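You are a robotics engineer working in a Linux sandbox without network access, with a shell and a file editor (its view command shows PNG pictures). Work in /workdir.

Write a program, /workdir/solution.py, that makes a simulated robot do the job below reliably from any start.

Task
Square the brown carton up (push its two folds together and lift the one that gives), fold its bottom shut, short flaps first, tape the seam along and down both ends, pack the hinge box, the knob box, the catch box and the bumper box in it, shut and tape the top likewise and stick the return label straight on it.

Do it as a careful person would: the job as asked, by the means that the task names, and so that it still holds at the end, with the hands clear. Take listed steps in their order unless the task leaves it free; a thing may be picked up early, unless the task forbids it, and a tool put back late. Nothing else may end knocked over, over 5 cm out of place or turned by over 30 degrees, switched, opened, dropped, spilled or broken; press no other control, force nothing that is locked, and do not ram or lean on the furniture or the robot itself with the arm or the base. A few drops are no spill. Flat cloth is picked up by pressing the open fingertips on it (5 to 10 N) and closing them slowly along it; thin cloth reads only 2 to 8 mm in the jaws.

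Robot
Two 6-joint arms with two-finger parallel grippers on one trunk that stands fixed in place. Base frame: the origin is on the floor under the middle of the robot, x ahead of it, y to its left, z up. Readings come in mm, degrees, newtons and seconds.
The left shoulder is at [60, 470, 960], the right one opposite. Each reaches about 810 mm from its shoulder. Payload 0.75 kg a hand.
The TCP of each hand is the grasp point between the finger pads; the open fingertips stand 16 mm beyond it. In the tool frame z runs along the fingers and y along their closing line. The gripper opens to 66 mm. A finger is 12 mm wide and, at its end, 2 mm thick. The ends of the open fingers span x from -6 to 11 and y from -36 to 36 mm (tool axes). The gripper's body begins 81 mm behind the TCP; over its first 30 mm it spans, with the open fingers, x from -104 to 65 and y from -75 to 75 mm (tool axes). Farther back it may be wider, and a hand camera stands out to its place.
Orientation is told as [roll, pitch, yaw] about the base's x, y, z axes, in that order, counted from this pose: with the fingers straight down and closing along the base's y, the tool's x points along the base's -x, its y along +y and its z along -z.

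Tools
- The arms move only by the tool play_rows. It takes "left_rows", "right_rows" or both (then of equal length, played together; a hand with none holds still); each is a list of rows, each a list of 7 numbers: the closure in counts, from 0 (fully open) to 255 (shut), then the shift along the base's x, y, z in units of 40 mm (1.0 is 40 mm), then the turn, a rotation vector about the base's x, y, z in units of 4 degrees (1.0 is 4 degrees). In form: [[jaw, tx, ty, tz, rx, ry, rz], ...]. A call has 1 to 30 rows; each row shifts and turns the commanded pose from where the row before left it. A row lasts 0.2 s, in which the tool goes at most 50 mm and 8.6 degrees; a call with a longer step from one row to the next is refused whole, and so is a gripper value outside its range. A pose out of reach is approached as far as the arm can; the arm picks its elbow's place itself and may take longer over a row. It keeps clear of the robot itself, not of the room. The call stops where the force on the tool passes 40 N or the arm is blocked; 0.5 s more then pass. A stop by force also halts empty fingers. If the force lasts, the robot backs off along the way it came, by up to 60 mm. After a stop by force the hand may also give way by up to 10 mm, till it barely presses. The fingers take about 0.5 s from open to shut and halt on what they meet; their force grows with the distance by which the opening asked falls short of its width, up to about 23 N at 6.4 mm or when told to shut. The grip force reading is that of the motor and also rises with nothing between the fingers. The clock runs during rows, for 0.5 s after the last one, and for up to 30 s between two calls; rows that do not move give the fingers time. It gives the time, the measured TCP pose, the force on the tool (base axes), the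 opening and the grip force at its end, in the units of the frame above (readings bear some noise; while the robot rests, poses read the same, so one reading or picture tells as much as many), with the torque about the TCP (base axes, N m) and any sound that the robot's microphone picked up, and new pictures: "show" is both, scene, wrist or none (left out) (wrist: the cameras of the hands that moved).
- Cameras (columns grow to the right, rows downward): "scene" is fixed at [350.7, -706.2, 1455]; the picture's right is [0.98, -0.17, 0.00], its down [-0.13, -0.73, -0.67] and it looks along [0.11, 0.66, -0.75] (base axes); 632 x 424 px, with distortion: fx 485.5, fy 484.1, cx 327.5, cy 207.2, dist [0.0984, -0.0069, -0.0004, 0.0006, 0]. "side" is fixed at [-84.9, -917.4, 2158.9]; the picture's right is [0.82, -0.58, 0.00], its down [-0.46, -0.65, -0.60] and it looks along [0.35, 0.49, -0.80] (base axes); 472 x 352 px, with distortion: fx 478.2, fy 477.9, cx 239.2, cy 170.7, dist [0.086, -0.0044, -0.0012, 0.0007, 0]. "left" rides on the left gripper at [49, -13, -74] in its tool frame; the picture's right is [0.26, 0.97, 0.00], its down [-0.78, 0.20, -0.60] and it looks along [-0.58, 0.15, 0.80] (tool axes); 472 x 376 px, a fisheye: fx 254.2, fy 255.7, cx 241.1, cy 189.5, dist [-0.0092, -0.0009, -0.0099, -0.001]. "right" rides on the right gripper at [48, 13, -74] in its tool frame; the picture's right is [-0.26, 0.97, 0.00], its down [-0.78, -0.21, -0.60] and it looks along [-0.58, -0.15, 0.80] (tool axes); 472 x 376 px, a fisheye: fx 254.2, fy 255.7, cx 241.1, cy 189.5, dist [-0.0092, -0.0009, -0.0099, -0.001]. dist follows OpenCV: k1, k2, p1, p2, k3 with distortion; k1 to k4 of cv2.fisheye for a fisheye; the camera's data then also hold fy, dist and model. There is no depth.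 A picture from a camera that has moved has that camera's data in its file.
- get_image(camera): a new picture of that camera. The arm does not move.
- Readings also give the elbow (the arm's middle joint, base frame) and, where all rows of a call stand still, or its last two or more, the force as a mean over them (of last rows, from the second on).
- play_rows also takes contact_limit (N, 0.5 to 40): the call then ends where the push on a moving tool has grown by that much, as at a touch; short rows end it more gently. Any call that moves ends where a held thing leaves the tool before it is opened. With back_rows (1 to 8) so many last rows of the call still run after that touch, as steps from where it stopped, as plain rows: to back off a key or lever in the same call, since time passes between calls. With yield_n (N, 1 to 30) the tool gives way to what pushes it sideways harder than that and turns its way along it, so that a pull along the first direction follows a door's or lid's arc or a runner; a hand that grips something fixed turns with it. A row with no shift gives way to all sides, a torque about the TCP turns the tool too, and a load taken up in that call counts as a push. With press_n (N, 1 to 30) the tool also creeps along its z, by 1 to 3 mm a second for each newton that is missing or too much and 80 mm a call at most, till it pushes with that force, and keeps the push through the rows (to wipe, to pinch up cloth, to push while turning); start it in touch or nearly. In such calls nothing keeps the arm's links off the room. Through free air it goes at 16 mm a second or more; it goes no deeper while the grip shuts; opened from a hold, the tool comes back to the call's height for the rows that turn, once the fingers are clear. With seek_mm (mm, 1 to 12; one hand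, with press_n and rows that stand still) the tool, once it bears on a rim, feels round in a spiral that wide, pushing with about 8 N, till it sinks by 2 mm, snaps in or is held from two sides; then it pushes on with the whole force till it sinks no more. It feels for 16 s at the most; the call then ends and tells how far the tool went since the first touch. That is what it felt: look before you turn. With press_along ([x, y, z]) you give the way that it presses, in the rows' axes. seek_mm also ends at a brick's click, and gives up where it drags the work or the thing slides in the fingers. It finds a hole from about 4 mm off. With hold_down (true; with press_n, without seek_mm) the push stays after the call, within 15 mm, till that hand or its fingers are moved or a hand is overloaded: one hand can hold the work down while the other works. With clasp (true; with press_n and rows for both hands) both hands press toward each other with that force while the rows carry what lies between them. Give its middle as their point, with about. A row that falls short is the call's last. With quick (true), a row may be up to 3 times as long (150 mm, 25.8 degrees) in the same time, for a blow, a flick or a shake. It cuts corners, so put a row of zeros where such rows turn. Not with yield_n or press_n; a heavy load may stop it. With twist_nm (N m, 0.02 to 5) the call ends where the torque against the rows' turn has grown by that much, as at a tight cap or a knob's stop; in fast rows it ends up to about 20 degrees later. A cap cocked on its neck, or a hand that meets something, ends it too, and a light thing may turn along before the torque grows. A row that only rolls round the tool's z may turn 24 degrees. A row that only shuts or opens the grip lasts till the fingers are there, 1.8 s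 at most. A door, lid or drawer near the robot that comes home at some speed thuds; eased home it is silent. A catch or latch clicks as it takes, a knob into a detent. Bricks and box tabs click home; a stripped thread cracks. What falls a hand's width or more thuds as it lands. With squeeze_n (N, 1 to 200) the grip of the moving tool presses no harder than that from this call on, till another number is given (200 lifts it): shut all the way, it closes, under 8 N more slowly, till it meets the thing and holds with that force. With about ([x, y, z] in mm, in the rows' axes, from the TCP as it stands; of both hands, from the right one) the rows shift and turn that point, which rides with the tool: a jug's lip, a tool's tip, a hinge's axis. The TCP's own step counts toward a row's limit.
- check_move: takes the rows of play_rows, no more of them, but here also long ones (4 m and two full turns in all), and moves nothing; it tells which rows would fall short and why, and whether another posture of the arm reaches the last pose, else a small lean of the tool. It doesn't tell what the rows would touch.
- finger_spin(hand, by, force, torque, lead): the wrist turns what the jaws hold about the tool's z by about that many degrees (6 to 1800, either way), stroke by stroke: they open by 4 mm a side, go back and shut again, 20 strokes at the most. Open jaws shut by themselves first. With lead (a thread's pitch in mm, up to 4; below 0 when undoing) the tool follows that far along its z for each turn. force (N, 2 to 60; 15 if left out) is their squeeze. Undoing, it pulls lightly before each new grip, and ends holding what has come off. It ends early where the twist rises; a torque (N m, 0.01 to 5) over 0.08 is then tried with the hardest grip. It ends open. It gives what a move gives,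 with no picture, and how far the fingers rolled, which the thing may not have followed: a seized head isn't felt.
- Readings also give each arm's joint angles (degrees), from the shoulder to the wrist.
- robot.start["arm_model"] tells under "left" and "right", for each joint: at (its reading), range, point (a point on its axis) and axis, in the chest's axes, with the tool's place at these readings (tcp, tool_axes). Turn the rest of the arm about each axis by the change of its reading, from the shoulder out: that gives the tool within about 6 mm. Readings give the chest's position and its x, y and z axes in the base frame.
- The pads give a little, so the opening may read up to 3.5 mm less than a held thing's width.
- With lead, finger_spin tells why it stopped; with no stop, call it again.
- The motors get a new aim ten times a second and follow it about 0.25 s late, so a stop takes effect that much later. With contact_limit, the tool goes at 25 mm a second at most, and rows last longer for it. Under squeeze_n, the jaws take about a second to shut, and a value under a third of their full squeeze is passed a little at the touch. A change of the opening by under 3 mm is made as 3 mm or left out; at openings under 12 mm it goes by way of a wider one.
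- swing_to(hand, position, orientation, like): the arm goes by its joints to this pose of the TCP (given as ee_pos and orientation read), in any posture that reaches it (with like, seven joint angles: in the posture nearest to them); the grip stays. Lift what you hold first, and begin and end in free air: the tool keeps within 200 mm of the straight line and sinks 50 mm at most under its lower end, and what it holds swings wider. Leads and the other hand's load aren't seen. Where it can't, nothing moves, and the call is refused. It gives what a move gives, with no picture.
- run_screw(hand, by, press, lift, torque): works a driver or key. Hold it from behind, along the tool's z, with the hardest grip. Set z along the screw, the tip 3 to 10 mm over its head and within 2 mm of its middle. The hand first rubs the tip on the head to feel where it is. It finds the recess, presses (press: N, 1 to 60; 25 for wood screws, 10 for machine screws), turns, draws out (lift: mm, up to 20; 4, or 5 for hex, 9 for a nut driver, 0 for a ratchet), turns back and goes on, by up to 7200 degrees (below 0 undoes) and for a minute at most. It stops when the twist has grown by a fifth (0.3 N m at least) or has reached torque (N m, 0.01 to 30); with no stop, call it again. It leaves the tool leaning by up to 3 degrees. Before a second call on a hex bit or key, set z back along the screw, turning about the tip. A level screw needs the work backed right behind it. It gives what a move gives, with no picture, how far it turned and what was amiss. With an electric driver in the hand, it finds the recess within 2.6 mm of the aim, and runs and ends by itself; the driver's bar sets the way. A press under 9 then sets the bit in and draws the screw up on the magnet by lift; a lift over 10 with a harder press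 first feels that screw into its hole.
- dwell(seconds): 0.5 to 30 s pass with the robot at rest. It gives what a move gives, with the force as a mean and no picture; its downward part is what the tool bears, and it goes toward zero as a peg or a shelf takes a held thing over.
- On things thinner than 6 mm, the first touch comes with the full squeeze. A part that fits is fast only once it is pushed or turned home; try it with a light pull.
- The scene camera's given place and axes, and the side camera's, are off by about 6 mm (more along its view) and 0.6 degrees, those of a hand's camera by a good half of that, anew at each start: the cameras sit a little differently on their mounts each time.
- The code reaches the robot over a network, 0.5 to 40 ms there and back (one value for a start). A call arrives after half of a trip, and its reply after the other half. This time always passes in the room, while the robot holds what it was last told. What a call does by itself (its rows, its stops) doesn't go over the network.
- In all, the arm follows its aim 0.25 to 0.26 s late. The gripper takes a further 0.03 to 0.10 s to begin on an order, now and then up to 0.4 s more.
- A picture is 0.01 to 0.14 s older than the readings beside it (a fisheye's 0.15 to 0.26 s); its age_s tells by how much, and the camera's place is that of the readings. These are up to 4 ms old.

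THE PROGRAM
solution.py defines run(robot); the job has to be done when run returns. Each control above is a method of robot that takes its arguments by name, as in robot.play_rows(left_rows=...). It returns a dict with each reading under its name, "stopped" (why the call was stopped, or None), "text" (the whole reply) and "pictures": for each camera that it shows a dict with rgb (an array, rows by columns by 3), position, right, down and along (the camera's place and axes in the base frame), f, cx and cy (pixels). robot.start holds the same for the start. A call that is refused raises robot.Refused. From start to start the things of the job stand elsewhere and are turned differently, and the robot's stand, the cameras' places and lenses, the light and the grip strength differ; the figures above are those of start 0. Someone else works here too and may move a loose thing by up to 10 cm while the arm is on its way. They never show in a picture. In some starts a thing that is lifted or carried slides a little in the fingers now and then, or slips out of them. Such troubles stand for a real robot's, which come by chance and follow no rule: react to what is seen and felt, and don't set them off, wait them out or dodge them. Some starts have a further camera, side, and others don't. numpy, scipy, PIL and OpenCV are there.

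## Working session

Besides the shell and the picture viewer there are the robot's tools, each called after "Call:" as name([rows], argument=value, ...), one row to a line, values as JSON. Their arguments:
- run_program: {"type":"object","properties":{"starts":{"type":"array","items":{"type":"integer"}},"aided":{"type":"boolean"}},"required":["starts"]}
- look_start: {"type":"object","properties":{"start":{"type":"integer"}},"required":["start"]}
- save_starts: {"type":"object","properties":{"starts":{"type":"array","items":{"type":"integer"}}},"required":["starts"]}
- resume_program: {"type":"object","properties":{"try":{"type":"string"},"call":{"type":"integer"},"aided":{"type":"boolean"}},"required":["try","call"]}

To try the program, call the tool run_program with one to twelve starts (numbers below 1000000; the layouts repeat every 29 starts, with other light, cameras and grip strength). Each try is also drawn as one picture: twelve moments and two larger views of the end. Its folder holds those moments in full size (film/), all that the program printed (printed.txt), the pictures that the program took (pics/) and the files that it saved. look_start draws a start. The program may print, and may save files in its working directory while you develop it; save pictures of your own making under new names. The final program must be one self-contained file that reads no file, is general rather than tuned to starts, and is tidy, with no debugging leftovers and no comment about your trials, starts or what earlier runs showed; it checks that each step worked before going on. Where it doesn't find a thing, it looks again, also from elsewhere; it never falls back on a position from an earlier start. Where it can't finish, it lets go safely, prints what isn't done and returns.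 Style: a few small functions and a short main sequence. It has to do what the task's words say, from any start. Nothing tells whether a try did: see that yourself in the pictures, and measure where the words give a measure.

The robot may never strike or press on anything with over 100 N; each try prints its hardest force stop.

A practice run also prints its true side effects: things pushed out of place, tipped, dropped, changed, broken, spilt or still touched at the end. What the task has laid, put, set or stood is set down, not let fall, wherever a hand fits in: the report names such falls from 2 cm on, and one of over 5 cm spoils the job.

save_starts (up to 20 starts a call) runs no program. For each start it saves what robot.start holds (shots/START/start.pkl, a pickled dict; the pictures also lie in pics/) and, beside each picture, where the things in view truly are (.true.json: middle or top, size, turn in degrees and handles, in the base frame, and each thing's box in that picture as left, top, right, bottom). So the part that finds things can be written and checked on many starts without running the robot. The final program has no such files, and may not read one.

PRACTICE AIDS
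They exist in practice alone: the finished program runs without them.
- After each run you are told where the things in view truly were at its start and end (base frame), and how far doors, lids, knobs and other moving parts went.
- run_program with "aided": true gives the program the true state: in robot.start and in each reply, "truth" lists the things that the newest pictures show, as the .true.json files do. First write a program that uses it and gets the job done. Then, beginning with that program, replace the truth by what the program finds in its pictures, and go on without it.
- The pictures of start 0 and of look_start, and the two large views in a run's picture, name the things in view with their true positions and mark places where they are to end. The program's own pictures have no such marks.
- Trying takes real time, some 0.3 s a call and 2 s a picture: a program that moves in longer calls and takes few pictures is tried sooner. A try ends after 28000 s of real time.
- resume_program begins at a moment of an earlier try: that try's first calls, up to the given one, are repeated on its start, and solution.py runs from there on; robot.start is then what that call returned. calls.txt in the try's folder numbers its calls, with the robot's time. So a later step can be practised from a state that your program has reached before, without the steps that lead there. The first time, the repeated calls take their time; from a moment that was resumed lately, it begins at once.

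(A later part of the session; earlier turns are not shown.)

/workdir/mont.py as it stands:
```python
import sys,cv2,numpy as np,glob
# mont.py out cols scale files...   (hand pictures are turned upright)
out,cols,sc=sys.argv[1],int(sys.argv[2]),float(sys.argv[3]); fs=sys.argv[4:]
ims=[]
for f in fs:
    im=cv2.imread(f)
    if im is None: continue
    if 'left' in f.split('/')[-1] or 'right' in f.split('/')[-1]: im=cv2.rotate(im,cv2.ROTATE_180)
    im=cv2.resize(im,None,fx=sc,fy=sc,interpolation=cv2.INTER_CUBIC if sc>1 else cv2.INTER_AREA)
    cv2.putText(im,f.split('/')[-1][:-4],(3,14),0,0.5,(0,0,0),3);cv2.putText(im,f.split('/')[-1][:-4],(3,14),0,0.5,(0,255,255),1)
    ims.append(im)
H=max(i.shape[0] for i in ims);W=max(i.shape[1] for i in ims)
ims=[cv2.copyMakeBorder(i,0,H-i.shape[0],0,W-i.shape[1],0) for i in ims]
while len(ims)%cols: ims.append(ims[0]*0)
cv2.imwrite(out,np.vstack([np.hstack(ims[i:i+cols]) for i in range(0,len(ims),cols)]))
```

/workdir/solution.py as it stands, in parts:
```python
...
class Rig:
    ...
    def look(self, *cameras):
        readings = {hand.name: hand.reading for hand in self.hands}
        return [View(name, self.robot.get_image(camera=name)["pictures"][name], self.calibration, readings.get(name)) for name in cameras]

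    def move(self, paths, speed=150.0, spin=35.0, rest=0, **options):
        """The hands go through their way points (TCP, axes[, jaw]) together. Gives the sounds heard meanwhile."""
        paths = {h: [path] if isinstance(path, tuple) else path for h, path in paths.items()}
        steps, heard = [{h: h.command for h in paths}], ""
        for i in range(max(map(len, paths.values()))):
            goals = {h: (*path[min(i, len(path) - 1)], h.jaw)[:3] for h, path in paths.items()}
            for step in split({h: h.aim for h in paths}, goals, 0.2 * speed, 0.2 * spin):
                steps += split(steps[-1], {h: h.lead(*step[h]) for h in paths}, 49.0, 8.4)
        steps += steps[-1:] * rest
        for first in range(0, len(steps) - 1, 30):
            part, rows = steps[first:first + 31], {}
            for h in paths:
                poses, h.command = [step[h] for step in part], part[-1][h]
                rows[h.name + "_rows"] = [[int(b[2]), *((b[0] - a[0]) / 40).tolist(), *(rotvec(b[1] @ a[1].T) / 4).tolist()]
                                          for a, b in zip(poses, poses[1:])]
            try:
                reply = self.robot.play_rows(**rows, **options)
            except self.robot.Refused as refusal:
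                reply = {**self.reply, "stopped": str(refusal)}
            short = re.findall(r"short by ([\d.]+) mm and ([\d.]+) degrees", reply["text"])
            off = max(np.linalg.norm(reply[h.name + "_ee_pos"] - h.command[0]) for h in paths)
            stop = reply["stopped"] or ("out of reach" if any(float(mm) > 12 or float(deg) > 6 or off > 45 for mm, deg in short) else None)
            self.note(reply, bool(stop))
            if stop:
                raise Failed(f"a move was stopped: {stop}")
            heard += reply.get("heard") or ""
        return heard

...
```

```bash
cd /workdir; rm -rf s_131; cp -r s s_131; cp solution.py s_131/solution_tidy.txt; grep -nE "\b(say|tell|gun_look|inbox|label_tell|truth|open)\(" solution.py | head; grep -niE "#.*(trial|start [0-9]|run [0-9]|debug|todo)" solution.py; python3 -m pyflakes solution.py 2>/dev/null | head; wc -l solution.py; head -12 solution.py
```

```text
1705 solution.py
"""Erects, packs, tapes and labels the carton. Millimetres, degrees and newtons, in the base frame."""
import re
from contextlib import suppress

import cv2
import numpy as np
from scipy.linalg import block_diag
from scipy.spatial.transform import Rotation

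TABLE = 740.0
UP = np.array([0.0, 0.0, 1.0])
SHOULDER = {"left": np.array([60.0, 470.0, 960.0]), "right": np.array([60.0, -470.0, 960.0])}
```

Call:
run_program(starts=[196,197,198,199,202,203,204,206,207,208,213,214])

```text
start 196: the program ran to its end; ended at 579 s after 302 calls; force stops 4, the hardest at 73 N; side effects: none; picture: runs/131_start196/film.png
truly, at the start (base frame, mm): brown carton middle [319.0, -41.0, 742.0], turned -74.0 degrees; hinge box middle [409.0, 166.0, 755.0], turned -175.0 degrees; brown carton inside top [276.0, -54.0, 818.0], turned -74.0 degrees; knob box middle [333.0, 383.0, 760.0], turned 152.0 degrees; catch box middle [531.0, 121.0, 754.0], turned -169.0 degrees; bumper box middle [350.0, 277.0, 752.0], turned -70.0 degrees; return label middle [523.0, 255.0, 815.0], turned -84.0 degrees; label feeder middle [549.0, 257.0, 777.0], turned -84.0 degrees; brown carton left wall middle [309.0, -8.0, 748.0], turned to 2.0 degrees (shut 90.0, open 0.0); brown carton left bottom flap middle [228.0, -31.0, 748.0], turned to 0.0 degrees (shut 90.0, open 0.0); brown carton front bottom flap middle [234.0, -66.0, 742.0], turned to 0.0 degrees (shut 90.0, open 0.0); brown carton left top flap middle [391.0, 16.0, 748.0], turned to 0.0 degrees (shut 90.0, open 0.0); brown carton front top flap middle [405.0, -17.0, 742.0], turned to 0.0 degrees (shut 90.0, open 0.0); brown carton back wall middle [361.0, -185.0, 751.0], turned to 178.0 degrees (shut 90.0, open 0.0); brown carton back bottom flap middle [275.0, -210.0, 751.0], turned to 0.0 degrees (shut 90.0, open 0.0); brown carton back top flap middle [446.0, -161.0, 751.0], turned to 0.0 degrees (shut 90.0, open 0.0)
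truly, at the end (base frame, mm): brown carton middle [451.0, -93.0, 792.0], turned -49.0 degrees; hinge box middle [410.0, 180.0, 755.0], turned -171.0 degrees; knob box middle [333.0, 383.0, 760.0], turned 152.0 degrees; bumper box middle [446.0, 282.0, 752.0], turned -73.0 degrees; return label middle [523.0, 255.0, 815.0], turned -84.0 degrees; brown carton back top flap middle [338.0, -198.0, 881.0], turned to -0.9 degrees (shut 90.0, open 0.0); brown carton right top flap middle [468.0, -229.0, 877.0], turned to -0.0 degrees (shut 90.0, open 0.0); brown carton back wall middle [338.0, -197.0, 792.0], turned to 92.1 degrees (shut 90.0, open 0.0); brown carton right wall middle [468.0, -230.0, 792.0], turned to 87.9 degrees (shut 90.0, open 0.0); blue tape gun middle [500.0, -369.0, 769.0], turned 31.0 degrees; label feeder middle [549.0, 257.0, 777.0], turned -84.0 degrees; brown carton right bottom flap middle [442.0, -202.0, 748.0], turned to 94.2 degrees (shut 90.0, open 0.0); brown carton back bottom flap middle [367.0, -172.0, 742.0], turned to 90.3 degrees (shut 90.0, open 0.0); brown carton left top flap middle [321.0, -61.0, 877.0], turned to 0.9 degrees (shut 90.0, open 0.0); brown carton front top flap middle [473.0, -74.0, 868.0], turned to -49.7 degrees (shut 90.0, open 0.0); brown carton front bottom flap middle [422.0, -118.0, 742.0], turned to 90.3 degrees (shut 90.0, open 0.0)
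truly, parts that move: brown carton left wall turns from 90 (shut) to 0 (open) degrees: 2 at the start, 2 to 135 on the way, 87.9 at the end; brown carton left bottom flap turns from 90 (shut) to 0 (open) degrees: 0 at the start, 0 to 158.1 on the way, 90 at the end; brown carton front bottom flap turns from 90 (shut) to 0 (open) degrees: 0 at the start, -0.1 to 91.1 on the way, 90.3 at the end; brown carton left top flap turns from 90 (shut) to 0 (open) degrees: 0 at the start, 0 to 1 on the way, 0.9 at the end; brown carton front top flap turns from 90 (shut) to 0 (open) degrees: 0 at the start, -88.2 to 11.9 on the way, -49.7 at the end; brown carton back wall turns from 90 (shut) to 0 (open) degrees: 178 at the start, 45 to 178 on the way, 92.1 at the end; brown carton back bottom flap turns from 90 (shut) to 0 (open) degrees: 0 at the start, -20.8 to 91.1 on the way, 90.3 at the end; brown carton back top flap turns from 90 (shut) to 0 (open) degrees: 0 at the start, -1.9 to 1.2 on the way, -0.9 at the end
Trying again: a move was stopped: stopped in row 3 (left hand): the force on the tool passed its limit at 73 N (the readings are from after the stop); the commanded pose is now the measured one.
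Trying again: a move was stopped: stopped in row 3 (left hand): the force on the tool passed its limit at 54 N (the readings are from after the stop); the commanded pose is now the measured one.
Trying again: a move was stopped: stopped in row 3 (left hand): the force on the tool passed its limit at 70 N (the readings are from after the stop); the commanded pose is now the measured one.
Gave up because a move was stopped: stopped in row 3 (left hand): the force on the tool passed its limit at 47 N (the readings are from after the stop); the commanded pose is now the measured one. Not done: pack the boxes, shut and tape the top, stick the label on.

start 197: the program ran to its end; ended at 1057 s after 540 calls; force stops 1, the hardest at 46 N; side effects: none; picture: runs/131_start197/film.png
truly, at the start (base frame, mm): hinge box middle [374.0, 48.0, 755.0], turned -5.0 degrees; brown carton inside top [447.0, -112.0, 818.0], turned -88.0 degrees; knob box middle [365.0, 218.0, 760.0], turned -90.0 degrees; catch box middle [482.0, 92.0, 754.0], turned 91.0 degrees; bumper box middle [462.0, 191.0, 752.0], turned -96.0 degrees; return label middle [570.0, 140.0, 815.0], turned -81.0 degrees; brown carton left bottom flap middle [406.0, -78.0, 748.0], turned to 0.0 degrees (shut 90.0, open 0.0); label feeder middle [596.0, 144.0, 777.0], turned -81.0 degrees; brown carton front bottom flap middle [403.0, -113.0, 742.0], turned to 0.0 degrees (shut 90.0, open 0.0); brown carton left wall middle [490.0, -75.0, 748.0], turned to 2.0 degrees (shut 90.0, open 0.0); brown carton back bottom flap middle [407.0, -263.0, 751.0], turned to 0.0 degrees (shut 90.0, open 0.0); brown carton left top flap middle [575.0, -73.0, 748.0], turned to 0.0 degrees (shut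 90.0, open 0.0); brown carton right bottom flap middle [412.0, -298.0, 744.0], turned to -0.0 degrees (shut 90.0, open 0.0); brown carton front top flap middle [580.0, -108.0, 742.0], turned to 0.0 degrees (shut 90.0, open 0.0); brown carton back wall middle [496.0, -260.0, 751.0], turned to 178.0 degrees (shut 90.0, open 0.0); brown carton right wall middle [497.0, -296.0, 744.0], turned to 2.0 degrees (shut 90.0, open 0.0)
truly, at the end (base frame, mm): brown carton middle [452.0, -140.0, 792.0], turned -48.0 degrees; return label middle [424.0, -168.0, 845.0], turned -137.0 degrees; brown carton back top flap middle [368.0, -220.0, 843.0], turned to 89.9 degrees (shut 90.0, open 0.0); brown carton right top flap middle [444.0, -248.0, 839.0], turned to 90.7 degrees (shut 90.0, open 0.0); brown carton back wall middle [340.0, -245.0, 792.0], turned to 91.5 degrees (shut 90.0, open 0.0); brown carton right wall middle [470.0, -276.0, 792.0], turned to 88.5 degrees (shut 90.0, open 0.0); brown carton front top flap middle [424.0, -166.0, 843.0], turned to 90.3 degrees (shut 90.0, open 0.0); blue tape gun middle [453.0, -467.0, 769.0], turned 19.0 degrees; brown carton left top flap middle [348.0, -137.0, 839.0], turned to 90.1 degrees (shut 90.0, open 0.0); brown carton left wall middle [322.0, -109.0, 792.0], turned to 88.5 degrees (shut 90.0, open 0.0); label feeder middle [596.0, 144.0, 777.0], turned -81.0 degrees
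truly, parts that move: brown carton left bottom flap turns from 90 (shut) to 0 (open) degrees: 0 at the start, 0 to 159.8 on the way, 90 at the end; brown carton front bottom flap turns from 90 (shut) to 0 (open) degrees: 0 at the start, -0.9 to 91.1 on the way, 90.3 at the end; brown carton left wall turns from 90 (shut) to 0 (open) degrees: 2 at the start, 2 to 135 on the way, 88.5 at the end; brown carton back bottom flap turns from 90 (shut) to 0 (open) degrees: 0 at the start, -12 to 91.1 on the way, 90 at the end; brown carton left top flap turns from 90 (shut) to 0 (open) degrees: 0 at the start, 0 to 146.2 on the way, 90.1 at the end; brown carton right bottom flap turns from 90 (shut) to 0 (open) degrees: -0 at the start, -0 to 161.4 on the way, 89.7 at the end; brown carton front top flap turns from 90 (shut) to 0 (open) degrees: 0 at the start, -89.7 to 90.4 on the way, 90.3 at the end; brown carton back wall turns from 90 (shut) to 0 (open) degrees: 178 at the start, 45 to 178 on the way, 91.5 at the end
The carton is packed, taped and labelled.

start 198: the program ran to its end; ended at 1024 s after 515 calls; force stops 0; side effects: none; picture: runs/131_start198/film.png
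truly, at the start (base frame, mm): brown carton middle [462.0, -112.0, 742.0], turned -62.0 degrees; hinge box middle [338.0, 108.0, 755.0], turned -157.0 degrees; brown carton inside top [422.0, -133.0, 818.0], turned -62.0 degrees; knob box middle [375.0, 237.0, 760.0], turned 49.0 degrees; catch box middle [458.0, 134.0, 754.0], turned -30.0 degrees; bumper box middle [476.0, 239.0, 752.0], turned 82.0 degrees; return label middle [576.0, 136.0, 815.0], turned -63.0 degrees; brown carton left bottom flap middle [370.0, -120.0, 748.0], turned to 0.0 degrees (shut 90.0, open 0.0); brown carton front bottom flap middle [383.0, -153.0, 742.0], turned to 0.0 degrees (shut 90.0, open 0.0); brown carton left wall middle [445.0, -81.0, 748.0], turned to 2.0 degrees (shut 90.0, open 0.0); brown carton back bottom flap middle [453.0, -286.0, 751.0], turned to 0.0 degrees (shut 90.0, open 0.0); brown carton back wall middle [532.0, -244.0, 751.0], turned to 178.0 degrees (shut 90.0, open 0.0); brown carton right bottom flap middle [473.0, -315.0, 744.0], turned to -0.0 degrees (shut 90.0, open 0.0); brown carton left top flap middle [520.0, -41.0, 748.0], turned to 0.0 degrees (shut 90.0, open 0.0); brown carton front top flap middle [540.0, -70.0, 742.0], turned to 0.0 degrees (shut 90.0, open 0.0); brown carton back top flap middle [610.0, -203.0, 751.0], turned to 0.0 degrees (shut 90.0, open 0.0)
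truly, at the end (base frame, mm): brown carton middle [455.0, -136.0, 792.0], turned -48.0 degrees; return label middle [435.0, -166.0, 845.0], turned -136.0 degrees; brown carton back top flap middle [373.0, -217.0, 843.0], turned to 89.8 degrees (shut 90.0, open 0.0); brown carton right top flap middle [447.0, -245.0, 839.0], turned to 90.1 degrees (shut 90.0, open 0.0); brown carton back wall middle [344.0, -242.0, 792.0], turned to 92.5 degrees (shut 90.0, open 0.0); brown carton right wall middle [474.0, -273.0, 792.0], turned to 87.5 degrees (shut 90.0, open 0.0); brown carton front top flap middle [426.0, -161.0, 843.0], turned to 90.3 degrees (shut 90.0, open 0.0); brown carton left top flap middle [352.0, -133.0, 839.0], turned to 90.0 degrees (shut 90.0, open 0.0); brown carton left wall middle [325.0, -105.0, 792.0], turned to 87.5 degrees (shut 90.0, open 0.0); blue tape gun middle [528.0, -531.0, 769.0], turned 11.0 degrees; label feeder middle [599.0, 147.0, 777.0], turned -63.0 degrees
truly, parts that move: brown carton left bottom flap turns from 90 (shut) to 0 (open) degrees: 0 at the start, 0 to 159.5 on the way, 89.9 at the end; brown carton front bottom flap turns from 90 (shut) to 0 (open) degrees: 0 at the start, -1.3 to 90.6 on the way, 90.2 at the end; brown carton left wall turns from 90 (shut) to 0 (open) degrees: 2 at the start, 2 to 131.8 on the way, 87.5 at the end; brown carton back bottom flap turns from 90 (shut) to 0 (open) degrees: 0 at the start, -11.9 to 90.7 on the way, 90 at the end; brown carton back wall turns from 90 (shut) to 0 (open) degrees: 178 at the start, 48.2 to 178 on the way, 92.5 at the end; brown carton right bottom flap turns from 90 (shut) to 0 (open) degrees: -0 at the start, -1.3 to 161.3 on the way, 89.7 at the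 end; brown carton left top flap turns from 90 (shut) to 0 (open) degrees: 0 at the start, 0 to 146.4 on the way, 90 at the end; brown carton front top flap turns from 90 (shut) to 0 (open) degrees: 0 at the start, -89.8 to 90.3 on the way, 90.3 at the end
The carton is packed, taped and labelled.

start 199: the program ran to its end; ended at 1213 s after 599 calls; force stops 2, the hardest at 40 N; side effects: none; picture: runs/131_start199/film.png
truly, at the start (base frame, mm): hinge box middle [416.0, 255.0, 755.0], turned 137.0 degrees; brown carton inside top [489.0, -163.0, 818.0], turned -103.0 degrees; knob box middle [375.0, 108.0, 760.0], turned -165.0 degrees; catch box middle [350.0, -179.0, 754.0], turned -101.0 degrees; bumper box middle [386.0, 3.0, 752.0], turned 175.0 degrees; return label middle [592.0, 64.0, 815.0], turned -119.0 degrees; brown carton back bottom flap middle [411.0, -299.0, 751.0], turned to 0.0 degrees (shut 90.0, open 0.0); brown carton right bottom flap middle [407.0, -334.0, 744.0], turned to -0.0 degrees (shut 90.0, open 0.0); brown carton front bottom flap middle [446.0, -153.0, 742.0], turned to 0.0 degrees (shut 90.0, open 0.0); brown carton left bottom flap middle [458.0, -120.0, 748.0], turned to 0.0 degrees (shut 90.0, open 0.0); brown carton back wall middle [498.0, -319.0, 751.0], turned to 178.0 degrees (shut 90.0, open 0.0); brown carton right wall middle [490.0, -354.0, 744.0], turned to 2.0 degrees (shut 90.0, open 0.0); brown carton left wall middle [541.0, -139.0, 748.0], turned to 2.0 degrees (shut 90.0, open 0.0); brown carton back top flap middle [584.0, -340.0, 751.0], turned to 0.0 degrees (shut 90.0, open 0.0); brown carton right top flap middle [572.0, -373.0, 744.0], turned to -0.0 degrees (shut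 90.0, open 0.0); brown carton front top flap middle [619.0, -194.0, 742.0], turned to 0.0 degrees (shut 90.0, open 0.0)
truly, at the end (base frame, mm): brown carton middle [460.0, -134.0, 792.0], turned -49.0 degrees; return label middle [438.0, -168.0, 845.0], turned -138.0 degrees; brown carton back top flap middle [377.0, -214.0, 843.0], turned to 89.9 degrees (shut 90.0, open 0.0); brown carton right top flap middle [451.0, -243.0, 839.0], turned to 90.3 degrees (shut 90.0, open 0.0); brown carton back wall middle [348.0, -239.0, 792.0], turned to 92.5 degrees (shut 90.0, open 0.0); brown carton right wall middle [477.0, -271.0, 792.0], turned to 87.5 degrees (shut 90.0, open 0.0); brown carton front top flap middle [431.0, -159.0, 843.0], turned to 90.3 degrees (shut 90.0, open 0.0); brown carton left top flap middle [357.0, -130.0, 839.0], turned to 90.0 degrees (shut 90.0, open 0.0); brown carton left wall middle [330.0, -102.0, 792.0], turned to 87.5 degrees (shut 90.0, open 0.0); blue tape gun middle [542.0, -588.0, 769.0], turned 31.0 degrees; label feeder middle [615.0, 52.0, 777.0], turned -120.0 degrees
truly, parts that move: brown carton back bottom flap turns from 90 (shut) to 0 (open) degrees: 0 at the start, -10.1 to 90.9 on the way, 90 at the end; brown carton right bottom flap turns from 90 (shut) to 0 (open) degrees: -0 at the start, -0.4 to 159.6 on the way, 89.7 at the end; brown carton front bottom flap turns from 90 (shut) to 0 (open) degrees: 0 at the start, -0.3 to 90.8 on the way, 90.3 at the end; brown carton left bottom flap turns from 90 (shut) to 0 (open) degrees: 0 at the start, 0 to 159.8 on the way, 89.9 at the end; brown carton back wall turns from 90 (shut) to 0 (open) degrees: 178 at the start, 45 to 178 on the way, 92.5 at the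 end; brown carton right wall turns from 90 (shut) to 0 (open) degrees: 2 at the start, 2 to 135 on the way, 87.5 at the end; brown carton left wall turns from 90 (shut) to 0 (open) degrees: 2 at the start, 2 to 135 on the way, 87.5 at the end; brown carton back top flap turns from 90 (shut) to 0 (open) degrees: 0 at the start, -2.3 to 90.3 on the way, 89.9 at the end
Trying again: a move was stopped: stopped in row 1 (left hand): the force on the tool passed its limit at 40 N (the readings are from after the stop); the commanded pose is now the measured one.
Trying again: a move was stopped: stopped in row 1 (left hand): the force on the tool passed its limit at 40 N (the readings are from after the stop); the commanded pose is now the measured one.
Trying again: the left fingers missed the carton's lower layer.
The carton is packed, taped and labelled.

start 202: the program ran to its end; ended at 1049 s after 566 calls; force stops 0; side effects: none; picture: runs/131_start202/film.png
truly, at the start (base frame, mm): brown carton middle [465.0, -239.0, 742.0], turned -86.0 degrees; hinge box middle [407.0, -44.0, 755.0], turned 63.0 degrees; brown carton inside top [420.0, -242.0, 818.0], turned -86.0 degrees; knob box middle [358.0, 110.0, 760.0], turned -159.0 degrees; catch box middle [516.0, -46.0, 754.0], turned -79.0 degrees; bumper box middle [503.0, 102.0, 752.0], turned 158.0 degrees; return label middle [608.0, 89.0, 815.0], turned -73.0 degrees; brown carton left bottom flap middle [378.0, -210.0, 748.0], turned to 0.0 degrees (shut 90.0, open 0.0); brown carton front bottom flap middle [376.0, -245.0, 742.0], turned to 0.0 degrees (shut 90.0, open 0.0); brown carton left wall middle [462.0, -204.0, 748.0], turned to 2.0 degrees (shut 90.0, open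 0.0); brown carton back bottom flap middle [387.0, -395.0, 751.0], turned to 0.0 degrees (shut 90.0, open 0.0); brown carton back wall middle [476.0, -388.0, 751.0], turned to 178.0 degrees (shut 90.0, open 0.0); brown carton right bottom flap middle [393.0, -429.0, 744.0], turned to -0.0 degrees (shut 90.0, open 0.0); brown carton left top flap middle [547.0, -198.0, 748.0], turned to 0.0 degrees (shut 90.0, open 0.0); brown carton right wall middle [478.0, -424.0, 744.0], turned to 2.0 degrees (shut 90.0, open 0.0); brown carton front top flap middle [553.0, -232.0, 742.0], turned to 0.0 degrees (shut 90.0, open 0.0)
truly, at the end (base frame, mm): brown carton middle [447.0, -39.0, 792.0], turned -52.0 degrees; return label middle [608.0, 89.0, 815.0], turned -73.0 degrees; brown carton back top flap middle [354.0, -120.0, 866.0], turned to 53.2 degrees (shut 90.0, open 0.0); blue tape gun middle [475.0, -521.0, 789.0], turned -101.0 degrees; brown carton right top flap middle [433.0, -148.0, 840.0], turned to 89.1 degrees (shut 90.0, open 0.0); brown carton right wall middle [457.0, -177.0, 792.0], turned to 87.4 degrees (shut 90.0, open 0.0); brown carton back wall middle [330.0, -138.0, 792.0], turned to 92.6 degrees (shut 90.0, open 0.0); brown carton front top flap middle [423.0, -58.0, 866.0], turned to 53.2 degrees (shut 90.0, open 0.0); brown carton left top flap middle [344.0, -30.0, 840.0], turned to 88.8 degrees (shut 90.0, open 0.0); brown carton left wall middle [320.0, -1.0, 792.0], turned to 87.4 degrees (shut 90.0, open 0.0); label feeder middle [633.0, 97.0, 777.0], turned -73.0 degrees
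truly, parts that move: brown carton left bottom flap turns from 90 (shut) to 0 (open) degrees: 0 at the start, 0 to 158.9 on the way, 89.7 at the end; brown carton front bottom flap turns from 90 (shut) to 0 (open) degrees: 0 at the start, -1.5 to 90.6 on the way, 90.2 at the end; brown carton left wall turns from 90 (shut) to 0 (open) degrees: 2 at the start, 2 to 131.3 on the way, 87.4 at the end; brown carton back bottom flap turns from 90 (shut) to 0 (open) degrees: 0 at the start, -9.3 to 90.5 on the way, 90 at the end; brown carton back wall turns from 90 (shut) to 0 (open) degrees: 178 at the start, 48.7 to 178 on the way, 92.6 at the end; brown carton right bottom flap turns from 90 (shut) to 0 (open) degrees: -0 at the start, -0.6 to 159 on the way, 89.7 at the end; brown carton left top flap turns from 90 (shut) to 0 (open) degrees: 0 at the start, 0 to 146.3 on the way, 88.8 at the end; brown carton right wall turns from 90 (shut) to 0 (open) degrees: 2 at the start, 2 to 131.3 on the way, 87.4 at the end
Trying again: a move was stopped: stopped in row 6 (right hand): the held thing left the tool; the commanded pose is now the measured one.
Gave up because a thing is no longer to be found on the table. Not done: shut and tape the top, stick the label on.

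start 203: the program ran to its end; ended at 1038 s after 532 calls; force stops 0; side effects: none; picture: runs/131_start203/film.png
truly, at the start (base frame, mm): brown carton middle [426.0, -142.0, 742.0], turned -74.0 degrees; hinge box middle [485.0, 105.0, 755.0], turned 173.0 degrees; brown carton inside top [384.0, -154.0, 818.0], turned -74.0 degrees; knob box middle [460.0, 201.0, 760.0], turned -112.0 degrees; catch box middle [572.0, -20.0, 754.0], turned 88.0 degrees; bumper box middle [546.0, 325.0, 752.0], turned -33.0 degrees; return label middle [664.0, 201.0, 815.0], turned -70.0 degrees; brown carton left bottom flap middle [335.0, -132.0, 748.0], turned to 0.0 degrees (shut 90.0, open 0.0); brown carton front bottom flap middle [341.0, -166.0, 742.0], turned to 0.0 degrees (shut 90.0, open 0.0); brown carton left wall middle [417.0, -108.0, 748.0], turned to 2.0 degrees (shut 90.0, open 0.0); brown carton back bottom flap middle [383.0, -310.0, 751.0], turned to 0.0 degrees (shut 90.0, open 0.0); brown carton left top flap middle [498.0, -84.0, 748.0], turned to 0.0 degrees (shut 90.0, open 0.0); brown carton back wall middle [468.0, -286.0, 751.0], turned to 178.0 degrees (shut 90.0, open 0.0); brown carton front top flap middle [512.0, -117.0, 742.0], turned to 0.0 degrees (shut 90.0, open 0.0); brown carton right bottom flap middle [397.0, -343.0, 744.0], turned to -0.0 degrees (shut 90.0, open 0.0); brown carton right wall middle [478.0, -319.0, 744.0], turned to 2.0 degrees (shut 90.0, open 0.0)
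truly, at the end (base frame, mm): brown carton middle [459.0, -142.0, 792.0], turned -49.0 degrees; return label middle [441.0, -176.0, 846.0], turned -138.0 degrees; brown carton back top flap middle [375.0, -221.0, 843.0], turned to 89.8 degrees (shut 90.0, open 0.0); brown carton right top flap middle [451.0, -250.0, 839.0], turned to 90.0 degrees (shut 90.0, open 0.0); brown carton back wall middle [347.0, -246.0, 792.0], turned to 91.7 degrees (shut 90.0, open 0.0); brown carton right wall middle [477.0, -278.0, 792.0], turned to 88.3 degrees (shut 90.0, open 0.0); brown carton front top flap middle [431.0, -167.0, 843.0], turned to 90.3 degrees (shut 90.0, open 0.0); brown carton left top flap middle [355.0, -138.0, 839.0], turned to 90.0 degrees (shut 90.0, open 0.0); brown carton back bottom flap middle [375.0, -221.0, 742.0], turned to 90.0 degrees (shut 90.0, open 0.0); brown carton left wall middle [329.0, -110.0, 792.0], turned to 88.3 degrees (shut 90.0, open 0.0); blue tape gun middle [578.0, -463.0, 769.0], turned 29.0 degrees; label feeder middle [689.0, 210.0, 777.0], turned -70.0 degrees
truly, parts that move: brown carton left bottom flap turns from 90 (shut) to 0 (open) degrees: 0 at the start, 0 to 161.8 on the way, 90 at the end; brown carton front bottom flap turns from 90 (shut) to 0 (open) degrees: 0 at the start, -1.5 to 91 on the way, 90 at the end; brown carton left wall turns from 90 (shut) to 0 (open) degrees: 2 at the start, 2 to 135 on the way, 88.3 at the end; brown carton back bottom flap turns from 90 (shut) to 0 (open) degrees: 0 at the start, -11.3 to 91 on the way, 90 at the end; brown carton left top flap turns from 90 (shut) to 0 (open) degrees: 0 at the start, 0 to 146.4 on the way, 90 at the end; brown carton back wall turns from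 90 (shut) to 0 (open) degrees: 178 at the start, 45 to 178 on the way, 91.7 at the end; brown carton front top flap turns from 90 (shut) to 0 (open) degrees: 0 at the start, -85 to 90.3 on the way, 90.3 at the end; brown carton right bottom flap turns from 90 (shut) to 0 (open) degrees: -0 at the start, -1 to 158.9 on the way, 89.7 at the end
The carton is packed, taped and labelled.

start 204: the program ran to its end; ended at 930 s after 497 calls; force stops 0; side effects: return gun on the floor; picture: runs/131_start204/film.png
truly, at the start (base frame, mm): brown carton middle [450.0, -135.0, 742.0], turned -90.0 degrees; hinge box middle [319.0, 89.0, 755.0], turned -163.0 degrees; brown carton inside top [405.0, -135.0, 818.0], turned -90.0 degrees; knob box middle [313.0, 219.0, 760.0], turned -121.0 degrees; catch box middle [469.0, 25.0, 754.0], turned 173.0 degrees; bumper box middle [478.0, 203.0, 752.0], turned 130.0 degrees; return label middle [570.0, 155.0, 815.0], turned -90.0 degrees; brown carton left bottom flap middle [365.0, -100.0, 748.0], turned to 0.0 degrees (shut 90.0, open 0.0); brown carton front bottom flap middle [361.0, -135.0, 742.0], turned to 0.0 degrees (shut 90.0, open 0.0); brown carton left wall middle [450.0, -100.0, 748.0], turned to 2.0 degrees (shut 90.0, open 0.0); brown carton back bottom flap middle [361.0, -285.0, 751.0], turned to 0.0 degrees (shut 90.0, open 0.0); brown carton back wall middle [450.0, -285.0, 751.0], turned to 178.0 degrees (shut 90.0, open 0.0); brown carton left top flap middle [535.0, -100.0, 748.0], turned to 0.0 degrees (shut 90.0, open 0.0); brown carton front top flap middle [539.0, -135.0, 742.0], turned to 0.0 degrees (shut 90.0, open 0.0); brown carton right bottom flap middle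 [365.0, -320.0, 744.0], turned to -0.0 degrees (shut 90.0, open 0.0); brown carton right wall middle [450.0, -320.0, 744.0], turned to 2.0 degrees (shut 90.0, open 0.0)
truly, at the end (base frame, mm): brown carton middle [435.0, -35.0, 792.0], turned -51.0 degrees; hinge box middle [365.0, -42.0, 762.0], turned -139.0 degrees; knob box middle [406.0, -92.0, 766.0], turned -139.0 degrees; return label middle [570.0, 155.0, 815.0], turned -90.0 degrees; brown carton back top flap middle [344.0, -117.0, 866.0], turned to 53.2 degrees (shut 90.0, open 0.0); brown carton right top flap middle [424.0, -143.0, 839.0], turned to 90.6 degrees (shut 90.0, open 0.0); brown carton right wall middle [449.0, -172.0, 792.0], turned to 88.0 degrees (shut 90.0, open 0.0); brown carton back wall middle [320.0, -136.0, 792.0], turned to 92.0 degrees (shut 90.0, open 0.0); brown carton front top flap middle [412.0, -54.0, 866.0], turned to 53.3 degrees (shut 90.0, open 0.0); brown carton left top flap middle [332.0, -28.0, 840.0], turned to 88.8 degrees (shut 90.0, open 0.0); brown carton left wall middle [307.0, 1.0, 792.0], turned to 88.0 degrees (shut 90.0, open 0.0); label feeder middle [596.0, 155.0, 777.0], turned -90.0 degrees
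truly, parts that move: brown carton left bottom flap turns from 90 (shut) to 0 (open) degrees: 0 at the start, 0 to 160.7 on the way, 89.7 at the end; brown carton front bottom flap turns from 90 (shut) to 0 (open) degrees: 0 at the start, -0.5 to 90.8 on the way, 90.1 at the end; brown carton left wall turns from 90 (shut) to 0 (open) degrees: 2 at the start, 2 to 135 on the way, 88 at the end; brown carton back bottom flap turns from 90 (shut) to 0 (open) degrees: 0 at the start, -11.2 to 90.7 on the way, 90 at the end; brown carton back wall turns from 90 (shut) to 0 (open) degrees: 178 at the start, 45 to 178 on the way, 92 at the end; brown carton left top flap turns from 90 (shut) to 0 (open) degrees: 0 at the start, 0 to 146.4 on the way, 88.8 at the end; brown carton front top flap turns from 90 (shut) to 0 (open) degrees: 0 at the start, -86.2 to 90.4 on the way, 53.3 at the end; brown carton right bottom flap turns from 90 (shut) to 0 (open) degrees: -0 at the start, -0 to 160.6 on the way, 89.7 at the end
Trying again: a move was stopped: stopped in row 7 (right hand): the held thing left the tool; the commanded pose is now the measured one.
Gave up because a thing is no longer to be found on the table. Not done: shut and tape the top, stick the label on.

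start 206: the program ran to its end; ended at 1090 s after 557 calls; force stops 0; side effects: none; picture: runs/131_start206/film.png
truly, at the start (base frame, mm): brown carton middle [450.0, -135.0, 742.0], turned -90.0 degrees; hinge box middle [304.0, 26.0, 755.0], turned 94.0 degrees; brown carton inside top [405.0, -135.0, 818.0], turned -90.0 degrees; knob box middle [441.0, 60.0, 760.0], turned -18.0 degrees; catch box middle [573.0, 20.0, 754.0], turned 36.0 degrees; bumper box middle [307.0, 229.0, 752.0], turned 110.0 degrees; return label middle [570.0, 155.0, 815.0], turned -90.0 degrees; brown carton left bottom flap middle [365.0, -100.0, 748.0], turned to 0.0 degrees (shut 90.0, open 0.0); brown carton front bottom flap middle [361.0, -135.0, 742.0], turned to 0.0 degrees (shut 90.0, open 0.0); brown carton left wall middle [450.0, -100.0, 748.0], turned to 2.0 degrees (shut 90.0, open 0.0); brown carton back bottom flap middle [361.0, -285.0, 751.0], turned to 0.0 degrees (shut 90.0, open 0.0); brown carton back wall middle [450.0, -285.0, 751.0], turned to 178.0 degrees (shut 90.0, open 0.0); brown carton left top flap middle [535.0, -100.0, 748.0], turned to 0.0 degrees (shut 90.0, open 0.0); brown carton front top flap middle [539.0, -135.0, 742.0], turned to 0.0 degrees (shut 90.0, open 0.0); brown carton right bottom flap middle [365.0, -320.0, 744.0], turned to -0.0 degrees (shut 90.0, open 0.0); brown carton right wall middle [450.0, -320.0, 744.0], turned to 2.0 degrees (shut 90.0, open 0.0)
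truly, at the end (base frame, mm): brown carton middle [453.0, -136.0, 792.0], turned -50.0 degrees; return label middle [429.0, -166.0, 845.0], turned -137.0 degrees; brown carton back top flap middle [369.0, -216.0, 843.0], turned to 89.9 degrees (shut 90.0, open 0.0); brown carton right top flap middle [443.0, -246.0, 839.0], turned to 90.2 degrees (shut 90.0, open 0.0); brown carton back wall middle [340.0, -240.0, 792.0], turned to 92.5 degrees (shut 90.0, open 0.0); brown carton right wall middle [469.0, -274.0, 792.0], turned to 87.5 degrees (shut 90.0, open 0.0); brown carton front top flap middle [424.0, -161.0, 843.0], turned to 90.3 degrees (shut 90.0, open 0.0); brown carton left top flap middle [350.0, -131.0, 839.0], turned to 90.0 degrees (shut 90.0, open 0.0); blue tape gun middle [470.0, -528.0, 769.0], turned 8.0 degrees; brown carton left wall middle [324.0, -103.0, 792.0], turned to 87.5 degrees (shut 90.0, open 0.0); label feeder middle [596.0, 155.0, 777.0], turned -90.0 degrees
truly, parts that move: brown carton left bottom flap turns from 90 (shut) to 0 (open) degrees: 0 at the start, 0 to 160.3 on the way, 89.9 at the end; brown carton front bottom flap turns from 90 (shut) to 0 (open) degrees: 0 at the start, -1.3 to 90.6 on the way, 90.2 at the end; brown carton left wall turns from 90 (shut) to 0 (open) degrees: 2 at the start, 2 to 131.6 on the way, 87.5 at the end; brown carton back bottom flap turns from 90 (shut) to 0 (open) degrees: 0 at the start, -11.6 to 90.7 on the way, 90 at the end; brown carton back wall turns from 90 (shut) to 0 (open) degrees: 178 at the start, 48.4 to 178 on the way, 92.5 at the end; brown carton left top flap turns from 90 (shut) to 0 (open) degrees: 0 at the start, 0 to 146.3 on the way, 90 at the end; brown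 carton front top flap turns from 90 (shut) to 0 (open) degrees: 0 at the start, -86 to 90.4 on the way, 90.3 at the end; brown carton right bottom flap turns from 90 (shut) to 0 (open) degrees: -0 at the start, -0.4 to 163.3 on the way, 89.7 at the end
The carton is packed, taped and labelled.

start 207: the program ran to its end; ended at 1134 s after 578 calls; force stops 0; side effects: none; picture: runs/131_start207/film.png
truly, at the start (base frame, mm): brown carton middle [422.0, -201.0, 742.0], turned -81.0 degrees; hinge box middle [344.0, 6.0, 755.0], turned -166.0 degrees; brown carton inside top [378.0, -208.0, 818.0], turned -81.0 degrees; knob box middle [459.0, 131.0, 760.0], turned -70.0 degrees; catch box middle [465.0, -20.0, 754.0], turned -64.0 degrees; bumper box middle [576.0, -27.0, 752.0], turned 15.0 degrees; return label middle [562.0, 148.0, 815.0], turned -88.0 degrees; brown carton back bottom flap middle [358.0, -363.0, 751.0], turned to 0.0 degrees (shut 90.0, open 0.0); brown carton front bottom flap middle [334.0, -215.0, 742.0], turned to 0.0 degrees (shut 90.0, open 0.0); brown carton left bottom flap middle [332.0, -179.0, 748.0], turned to 0.0 degrees (shut 90.0, open 0.0); brown carton back wall middle [446.0, -349.0, 751.0], turned to 178.0 degrees (shut 90.0, open 0.0); brown carton left wall middle [416.0, -166.0, 748.0], turned to 2.0 degrees (shut 90.0, open 0.0); brown carton right bottom flap middle [367.0, -397.0, 744.0], turned to -0.0 degrees (shut 90.0, open 0.0); brown carton right wall middle [451.0, -384.0, 744.0], turned to 2.0 degrees (shut 90.0, open 0.0); brown carton back top flap middle [533.0, -335.0, 751.0], turned to 0.0 degrees (shut 90.0, open 0.0); brown carton front top flap middle [510.0, -187.0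, 742.0], turned to 0.0 degrees (shut 90.0, open 0.0)
truly, at the end (base frame, mm): brown carton middle [464.0, -132.0, 792.0], turned -48.0 degrees; return label middle [439.0, -160.0, 845.0], turned -136.0 degrees; brown carton back top flap middle [383.0, -214.0, 843.0], turned to 90.1 degrees (shut 90.0, open 0.0); brown carton right top flap middle [458.0, -242.0, 839.0], turned to 90.5 degrees (shut 90.0, open 0.0); brown carton back wall middle [354.0, -240.0, 792.0], turned to 92.5 degrees (shut 90.0, open 0.0); brown carton right wall middle [484.0, -269.0, 792.0], turned to 87.5 degrees (shut 90.0, open 0.0); brown carton front top flap middle [436.0, -158.0, 843.0], turned to 90.3 degrees (shut 90.0, open 0.0); brown carton left top flap middle [361.0, -130.0, 839.0], turned to 90.0 degrees (shut 90.0, open 0.0); brown carton left wall middle [334.0, -103.0, 792.0], turned to 87.5 degrees (shut 90.0, open 0.0); label feeder middle [588.0, 149.0, 777.0], turned -88.0 degrees; blue tape gun middle [498.0, -618.0, 769.0], turned 5.0 degrees
truly, parts that move: brown carton back bottom flap turns from 90 (shut) to 0 (open) degrees: 0 at the start, -10.5 to 90.5 on the way, 90 at the end; brown carton front bottom flap turns from 90 (shut) to 0 (open) degrees: 0 at the start, -1.5 to 90.5 on the way, 90.2 at the end; brown carton left bottom flap turns from 90 (shut) to 0 (open) degrees: 0 at the start, 0 to 158.8 on the way, 89.9 at the end; brown carton back wall turns from 90 (shut) to 0 (open) degrees: 178 at the start, 45 to 178 on the way, 92.5 at the end; brown carton left wall turns from 90 (shut) to 0 (open) degrees: 2 at the start, 2 to 135 on the way, 87.5 at the end; brown carton right bottom flap turns from 90 (shut) to 0 (open) degrees: -0 at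 the start, -0 to 159.8 on the way, 89.7 at the end; brown carton right wall turns from 90 (shut) to 0 (open) degrees: 2 at the start, 2 to 135 on the way, 87.5 at the end; brown carton back top flap turns from 90 (shut) to 0 (open) degrees: 0 at the start, -1.5 to 90.3 on the way, 90.1 at the end
The carton is packed, taped and labelled.

start 208: the program ran to its end; ended at 1202 s after 602 calls; force stops 1, the hardest at 42 N; side effects: none; picture: runs/131_start208/film.png
truly, at the start (base frame, mm): brown carton middle [434.0, -287.0, 742.0], turned -83.0 degrees; hinge box middle [326.0, -13.0, 755.0], turned 159.0 degrees; brown carton inside top [390.0, -292.0, 818.0], turned -83.0 degrees; knob box middle [405.0, 160.0, 760.0], turned 106.0 degrees; catch box middle [443.0, -32.0, 754.0], turned 75.0 degrees; bumper box middle [586.0, -101.0, 752.0], turned 124.0 degrees; return label middle [535.0, 50.0, 815.0], turned -90.0 degrees; label feeder middle [561.0, 50.0, 777.0], turned -90.0 degrees; brown carton left wall middle [430.0, -252.0, 748.0], turned to 2.0 degrees (shut 90.0, open 0.0); brown carton left bottom flap middle [346.0, -261.0, 748.0], turned to 0.0 degrees (shut 90.0, open 0.0); brown carton front bottom flap middle [346.0, -297.0, 742.0], turned to 0.0 degrees (shut 90.0, open 0.0); brown carton back wall middle [452.0, -435.0, 751.0], turned to 178.0 degrees (shut 90.0, open 0.0); brown carton left top flap middle [515.0, -242.0, 748.0], turned to 0.0 degrees (shut 90.0, open 0.0); brown carton front top flap middle [522.0, -276.0, 742.0], turned to 0.0 degrees (shut 90.0, open 0.0); brown carton back bottom flap middle [363.0, -446.0, 751.0], turned to 0.0 degrees (shut 90.0, open 0.0); brown carton back top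 flap middle [540.0, -425.0, 751.0], turned to 0.0 degrees (shut 90.0, open 0.0)
truly, at the end (base frame, mm): brown carton middle [463.0, -146.0, 792.0], turned -48.0 degrees; return label middle [438.0, -172.0, 845.0], turned -136.0 degrees; brown carton back top flap middle [380.0, -227.0, 843.0], turned to 90.1 degrees (shut 90.0, open 0.0); brown carton right top flap middle [456.0, -254.0, 839.0], turned to 90.6 degrees (shut 90.0, open 0.0); brown carton back wall middle [352.0, -253.0, 792.0], turned to 91.4 degrees (shut 90.0, open 0.0); brown carton right wall middle [483.0, -282.0, 792.0], turned to 88.6 degrees (shut 90.0, open 0.0); brown carton front top flap middle [435.0, -172.0, 843.0], turned to 90.3 degrees (shut 90.0, open 0.0); brown carton left top flap middle [358.0, -144.0, 839.0], turned to 90.1 degrees (shut 90.0, open 0.0); brown carton left wall middle [332.0, -117.0, 792.0], turned to 88.6 degrees (shut 90.0, open 0.0); label feeder middle [562.0, 50.0, 777.0], turned -90.0 degrees; blue tape gun middle [488.0, -677.0, 769.0], turned 8.0 degrees
truly, parts that move: brown carton left wall turns from 90 (shut) to 0 (open) degrees: 2 at the start, 2 to 135 on the way, 88.6 at the end; brown carton left bottom flap turns from 90 (shut) to 0 (open) degrees: 0 at the start, 0 to 159.6 on the way, 89.7 at the end; brown carton front bottom flap turns from 90 (shut) to 0 (open) degrees: 0 at the start, -3.3 to 90.7 on the way, 90.3 at the end; brown carton back wall turns from 90 (shut) to 0 (open) degrees: 178 at the start, 45 to 178 on the way, 91.4 at the end; brown carton left top flap turns from 90 (shut) to 0 (open) degrees: 0 at the start, 0 to 144.5 on the way, 90.1 at the end; brown carton front top flap turns from 90 (shut) to 0 (open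) degrees: 0 at the start, -92.4 to 90.4 on the way, 90.3 at the end; brown carton back bottom flap turns from 90 (shut) to 0 (open) degrees: 0 at the start, -11.1 to 90.7 on the way, 90 at the end; brown carton back top flap turns from 90 (shut) to 0 (open) degrees: 0 at the start, -1.9 to 90.4 on the way, 90.1 at the end
The carton is packed, taped and labelled.

start 213: the program ran to its end; ended at 1105 s after 566 calls; force stops 0; side effects: none; picture: runs/131_start213/film.png
truly, at the start (base frame, mm): hinge box middle [306.0, 23.0, 755.0], turned -85.0 degrees; brown carton inside top [426.0, -256.0, 818.0], turned -76.0 degrees; knob box middle [341.0, 195.0, 760.0], turned 67.0 degrees; catch box middle [407.0, 23.0, 754.0], turned -140.0 degrees; bumper box middle [451.0, -78.0, 752.0], turned 165.0 degrees; return label middle [520.0, 148.0, 815.0], turned -111.0 degrees; brown carton front bottom flap middle [383.0, -266.0, 742.0], turned to 0.0 degrees (shut 90.0, open 0.0); brown carton left bottom flap middle [379.0, -231.0, 748.0], turned to 0.0 degrees (shut 90.0, open 0.0); brown carton back bottom flap middle [418.0, -412.0, 751.0], turned to 0.0 degrees (shut 90.0, open 0.0); brown carton left wall middle [461.0, -211.0, 748.0], turned to 2.0 degrees (shut 90.0, open 0.0); brown carton back wall middle [505.0, -391.0, 751.0], turned to 178.0 degrees (shut 90.0, open 0.0); brown carton right bottom flap middle [430.0, -445.0, 744.0], turned to -0.0 degrees (shut 90.0, open 0.0); brown carton right wall middle [513.0, -426.0, 744.0], turned to 2.0 degrees (shut 90.0, open 0.0); brown carton left top flap middle [544.0, -191.0, 748.0], turned to 0.0 degrees (shut 90.0, open 0.0); brown carton front top flap middle [556.0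, -225.0, 742.0], turned to 0.0 degrees (shut 90.0, open 0.0); brown carton back top flap middle [591.0, -370.0, 751.0], turned to 0.0 degrees (shut 90.0, open 0.0)
truly, at the end (base frame, mm): brown carton middle [454.0, -140.0, 792.0], turned -50.0 degrees; return label middle [426.0, -170.0, 845.0], turned -138.0 degrees; brown carton back top flap middle [370.0, -220.0, 843.0], turned to 90.0 degrees (shut 90.0, open 0.0); brown carton right top flap middle [444.0, -249.0, 839.0], turned to 90.0 degrees (shut 90.0, open 0.0); brown carton back wall middle [341.0, -244.0, 792.0], turned to 92.5 degrees (shut 90.0, open 0.0); brown carton right wall middle [470.0, -277.0, 792.0], turned to 87.5 degrees (shut 90.0, open 0.0); brown carton front top flap middle [425.0, -165.0, 843.0], turned to 90.3 degrees (shut 90.0, open 0.0); brown carton left top flap middle [351.0, -135.0, 839.0], turned to 90.0 degrees (shut 90.0, open 0.0); brown carton left wall middle [325.0, -107.0, 792.0], turned to 87.5 degrees (shut 90.0, open 0.0); label feeder middle [544.0, 139.0, 777.0], turned -111.0 degrees; blue tape gun middle [495.0, -675.0, 769.0], turned 20.0 degrees
truly, parts that move: brown carton front bottom flap turns from 90 (shut) to 0 (open) degrees: 0 at the start, -1.5 to 90.6 on the way, 90 at the end; brown carton left bottom flap turns from 90 (shut) to 0 (open) degrees: 0 at the start, 0 to 158.7 on the way, 89.9 at the end; brown carton back bottom flap turns from 90 (shut) to 0 (open) degrees: 0 at the start, -11.1 to 90.6 on the way, 90 at the end; brown carton left wall turns from 90 (shut) to 0 (open) degrees: 2 at the start, 2 to 135 on the way, 87.5 at the end; brown carton back wall turns from 90 (shut) to 0 (open) degrees: 178 at the start, 45 to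 178 on the way, 92.5 at the end; brown carton right bottom flap turns from 90 (shut) to 0 (open) degrees: -0 at the start, -0 to 160.2 on the way, 89.7 at the end; brown carton right wall turns from 90 (shut) to 0 (open) degrees: 2 at the start, 2 to 135 on the way, 87.5 at the end; brown carton left top flap turns from 90 (shut) to 0 (open) degrees: 0 at the start, 0 to 146.3 on the way, 90 at the end
The carton is packed, taped and labelled.

start 214: the program ran to its end; ended at 1024 s after 525 calls; force stops 0; side effects: none; picture: runs/131_start214/film.png
truly, at the start (base frame, mm): hinge box middle [353.0, 87.0, 755.0], turned -10.0 degrees; brown carton inside top [466.0, -172.0, 818.0], turned -96.0 degrees; knob box middle [451.0, 185.0, 760.0], turned 151.0 degrees; catch box middle [472.0, 20.0, 754.0], turned -93.0 degrees; bumper box middle [323.0, -9.0, 752.0], turned 85.0 degrees; return label middle [581.0, 141.0, 815.0], turned -68.0 degrees; brown carton front bottom flap middle [422.0, -167.0, 742.0], turned to 0.0 degrees (shut 90.0, open 0.0); brown carton left bottom flap middle [430.0, -132.0, 748.0], turned to 0.0 degrees (shut 90.0, open 0.0); brown carton back bottom flap middle [405.0, -316.0, 751.0], turned to 0.0 degrees (shut 90.0, open 0.0); brown carton left wall middle [515.0, -142.0, 748.0], turned to 2.0 degrees (shut 90.0, open 0.0); brown carton right bottom flap middle [405.0, -351.0, 744.0], turned to -0.0 degrees (shut 90.0, open 0.0); brown carton back wall middle [494.0, -326.0, 751.0], turned to 178.0 degrees (shut 90.0, open 0.0); brown carton right wall middle [490.0, -361.0, 744.0], turned to 2.0 degrees (shut 90.0, open 0.0); label feeder middle [605.0, 151.0, 777.0], turned -68.0 degrees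; brown carton left top flap middle [599.0, -151.0, 748.0], turned to 0.0 degrees (shut 90.0, open 0.0); brown carton front top flap middle [599.0, -187.0, 742.0], turned to 0.0 degrees (shut 90.0, open 0.0)
truly, at the end (base frame, mm): brown carton middle [461.0, -138.0, 792.0], turned -49.0 degrees; return label middle [435.0, -162.0, 845.0], turned -137.0 degrees; brown carton back top flap middle [376.0, -216.0, 843.0], turned to 89.8 degrees (shut 90.0, open 0.0); brown carton right top flap middle [453.0, -245.0, 839.0], turned to 90.0 degrees (shut 90.0, open 0.0); brown carton back wall middle [348.0, -241.0, 792.0], turned to 91.1 degrees (shut 90.0, open 0.0); brown carton right wall middle [478.0, -273.0, 792.0], turned to 88.9 degrees (shut 90.0, open 0.0); brown carton front top flap middle [433.0, -163.0, 843.0], turned to 90.3 degrees (shut 90.0, open 0.0); brown carton left top flap middle [356.0, -134.0, 839.0], turned to 90.0 degrees (shut 90.0, open 0.0); brown carton left wall middle [330.0, -106.0, 792.0], turned to 88.9 degrees (shut 90.0, open 0.0); blue tape gun middle [496.0, -578.0, 769.0], turned 10.0 degrees; label feeder middle [605.0, 151.0, 777.0], turned -68.0 degrees
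truly, parts that move: brown carton front bottom flap turns from 90 (shut) to 0 (open) degrees: 0 at the start, -0.2 to 90.8 on the way, 90.3 at the end; brown carton left bottom flap turns from 90 (shut) to 0 (open) degrees: 0 at the start, 0 to 159.7 on the way, 90 at the end; brown carton back bottom flap turns from 90 (shut) to 0 (open) degrees: 0 at the start, -10.6 to 90.8 on the way, 90 at the end; brown carton left wall turns from 90 (shut) to 0 (open) degrees: 2 at the start, 2 to 135 on the way, 88.9 at the end; brown carton right bottom flap turns from 90 (shut) to 0 (open) degrees: -0 at the start, -0 to 160.4 on the way, 89.7 at the end; brown carton back wall turns from 90 (shut) to 0 (open) degrees: 178 at the start, 45 to 178 on the way, 91.1 at the end; brown carton right wall turns from 90 (shut) to 0 (open) degrees: 2 at the start, 2 to 135 on the way, 88.9 at the end; brown carton left top flap turns from 90 (shut) to 0 (open) degrees: 0 at the start, 0 to 147 on the way, 90 at the end
The carton is packed, taped and labelled.
```

```bash
cd /workdir; cmp solution.py s_131/solution_tidy.txt && echo same; d=runs/131_start196; awk '$1>=225' $d/calls.txt | sed 's/play_rows/p/; s/get_image/i/; s/ s / /' | awk '{printf "%s %s%.1f;", $1,$3,$2-t; t=$2}'; echo; num(){ ls $d/pics/*_$1.png | awk -F/ '{print $NF, $0}' | sort -n | cut -d' ' -f2; }; python3 mont.py v/a.png 4 0.9 $(num left | tail -6) $(num scene | tail -1) runs/131_start202/film/11*
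```

```text
same
225 p440.6;226 p1.0;227 p4.3;228 p4.4;229 i0.1;230 p1.8;231 i0.0;232 p1.4;233 p1.4;234 p1.3;235 p3.4;236 i0.0;237 i0.1;238 i0.1;239 p1.3;240 p2.2;241 p1.3;242 p1.8;243 p1.3;244 p1.2;245 p1.5;246 p4.0;247 p1.7;248 p4.2;249 p1.3;250 p1.6;251 p1.6;252 i0.0;253 i0.1;254 i0.1;255 p4.2;256 p7.0;257 p1.4;258 i0.0;259 p1.9;260 i0.0;261 p3.9;262 i0.0;263 p6.4;264 p1.0;265 p2.4;266 p1.1;267 p1.6;268 p2.5;269 p2.8;270 i0.1;271 i0.0;272 i0.1;273 p4.3;274 p3.7;275 p1.0;276 p2.6;277 p1.1;278 p1.6;279 p2.6;280 p2.7;281 i0.1;282 i0.0;283 i0.2;284 p4.2;285 p3.7;286 p1.1;287 p2.6;288 p1.1;289 p1.6;290 p2.6;291 p2.7;292 i0.1;293 i0.1;294 i0.1;295 p4.2;296 p3.7;297 p1.0;298 p1.5;299 p2.4;300 p1.1;301 p1.6;302 p2.6;
```

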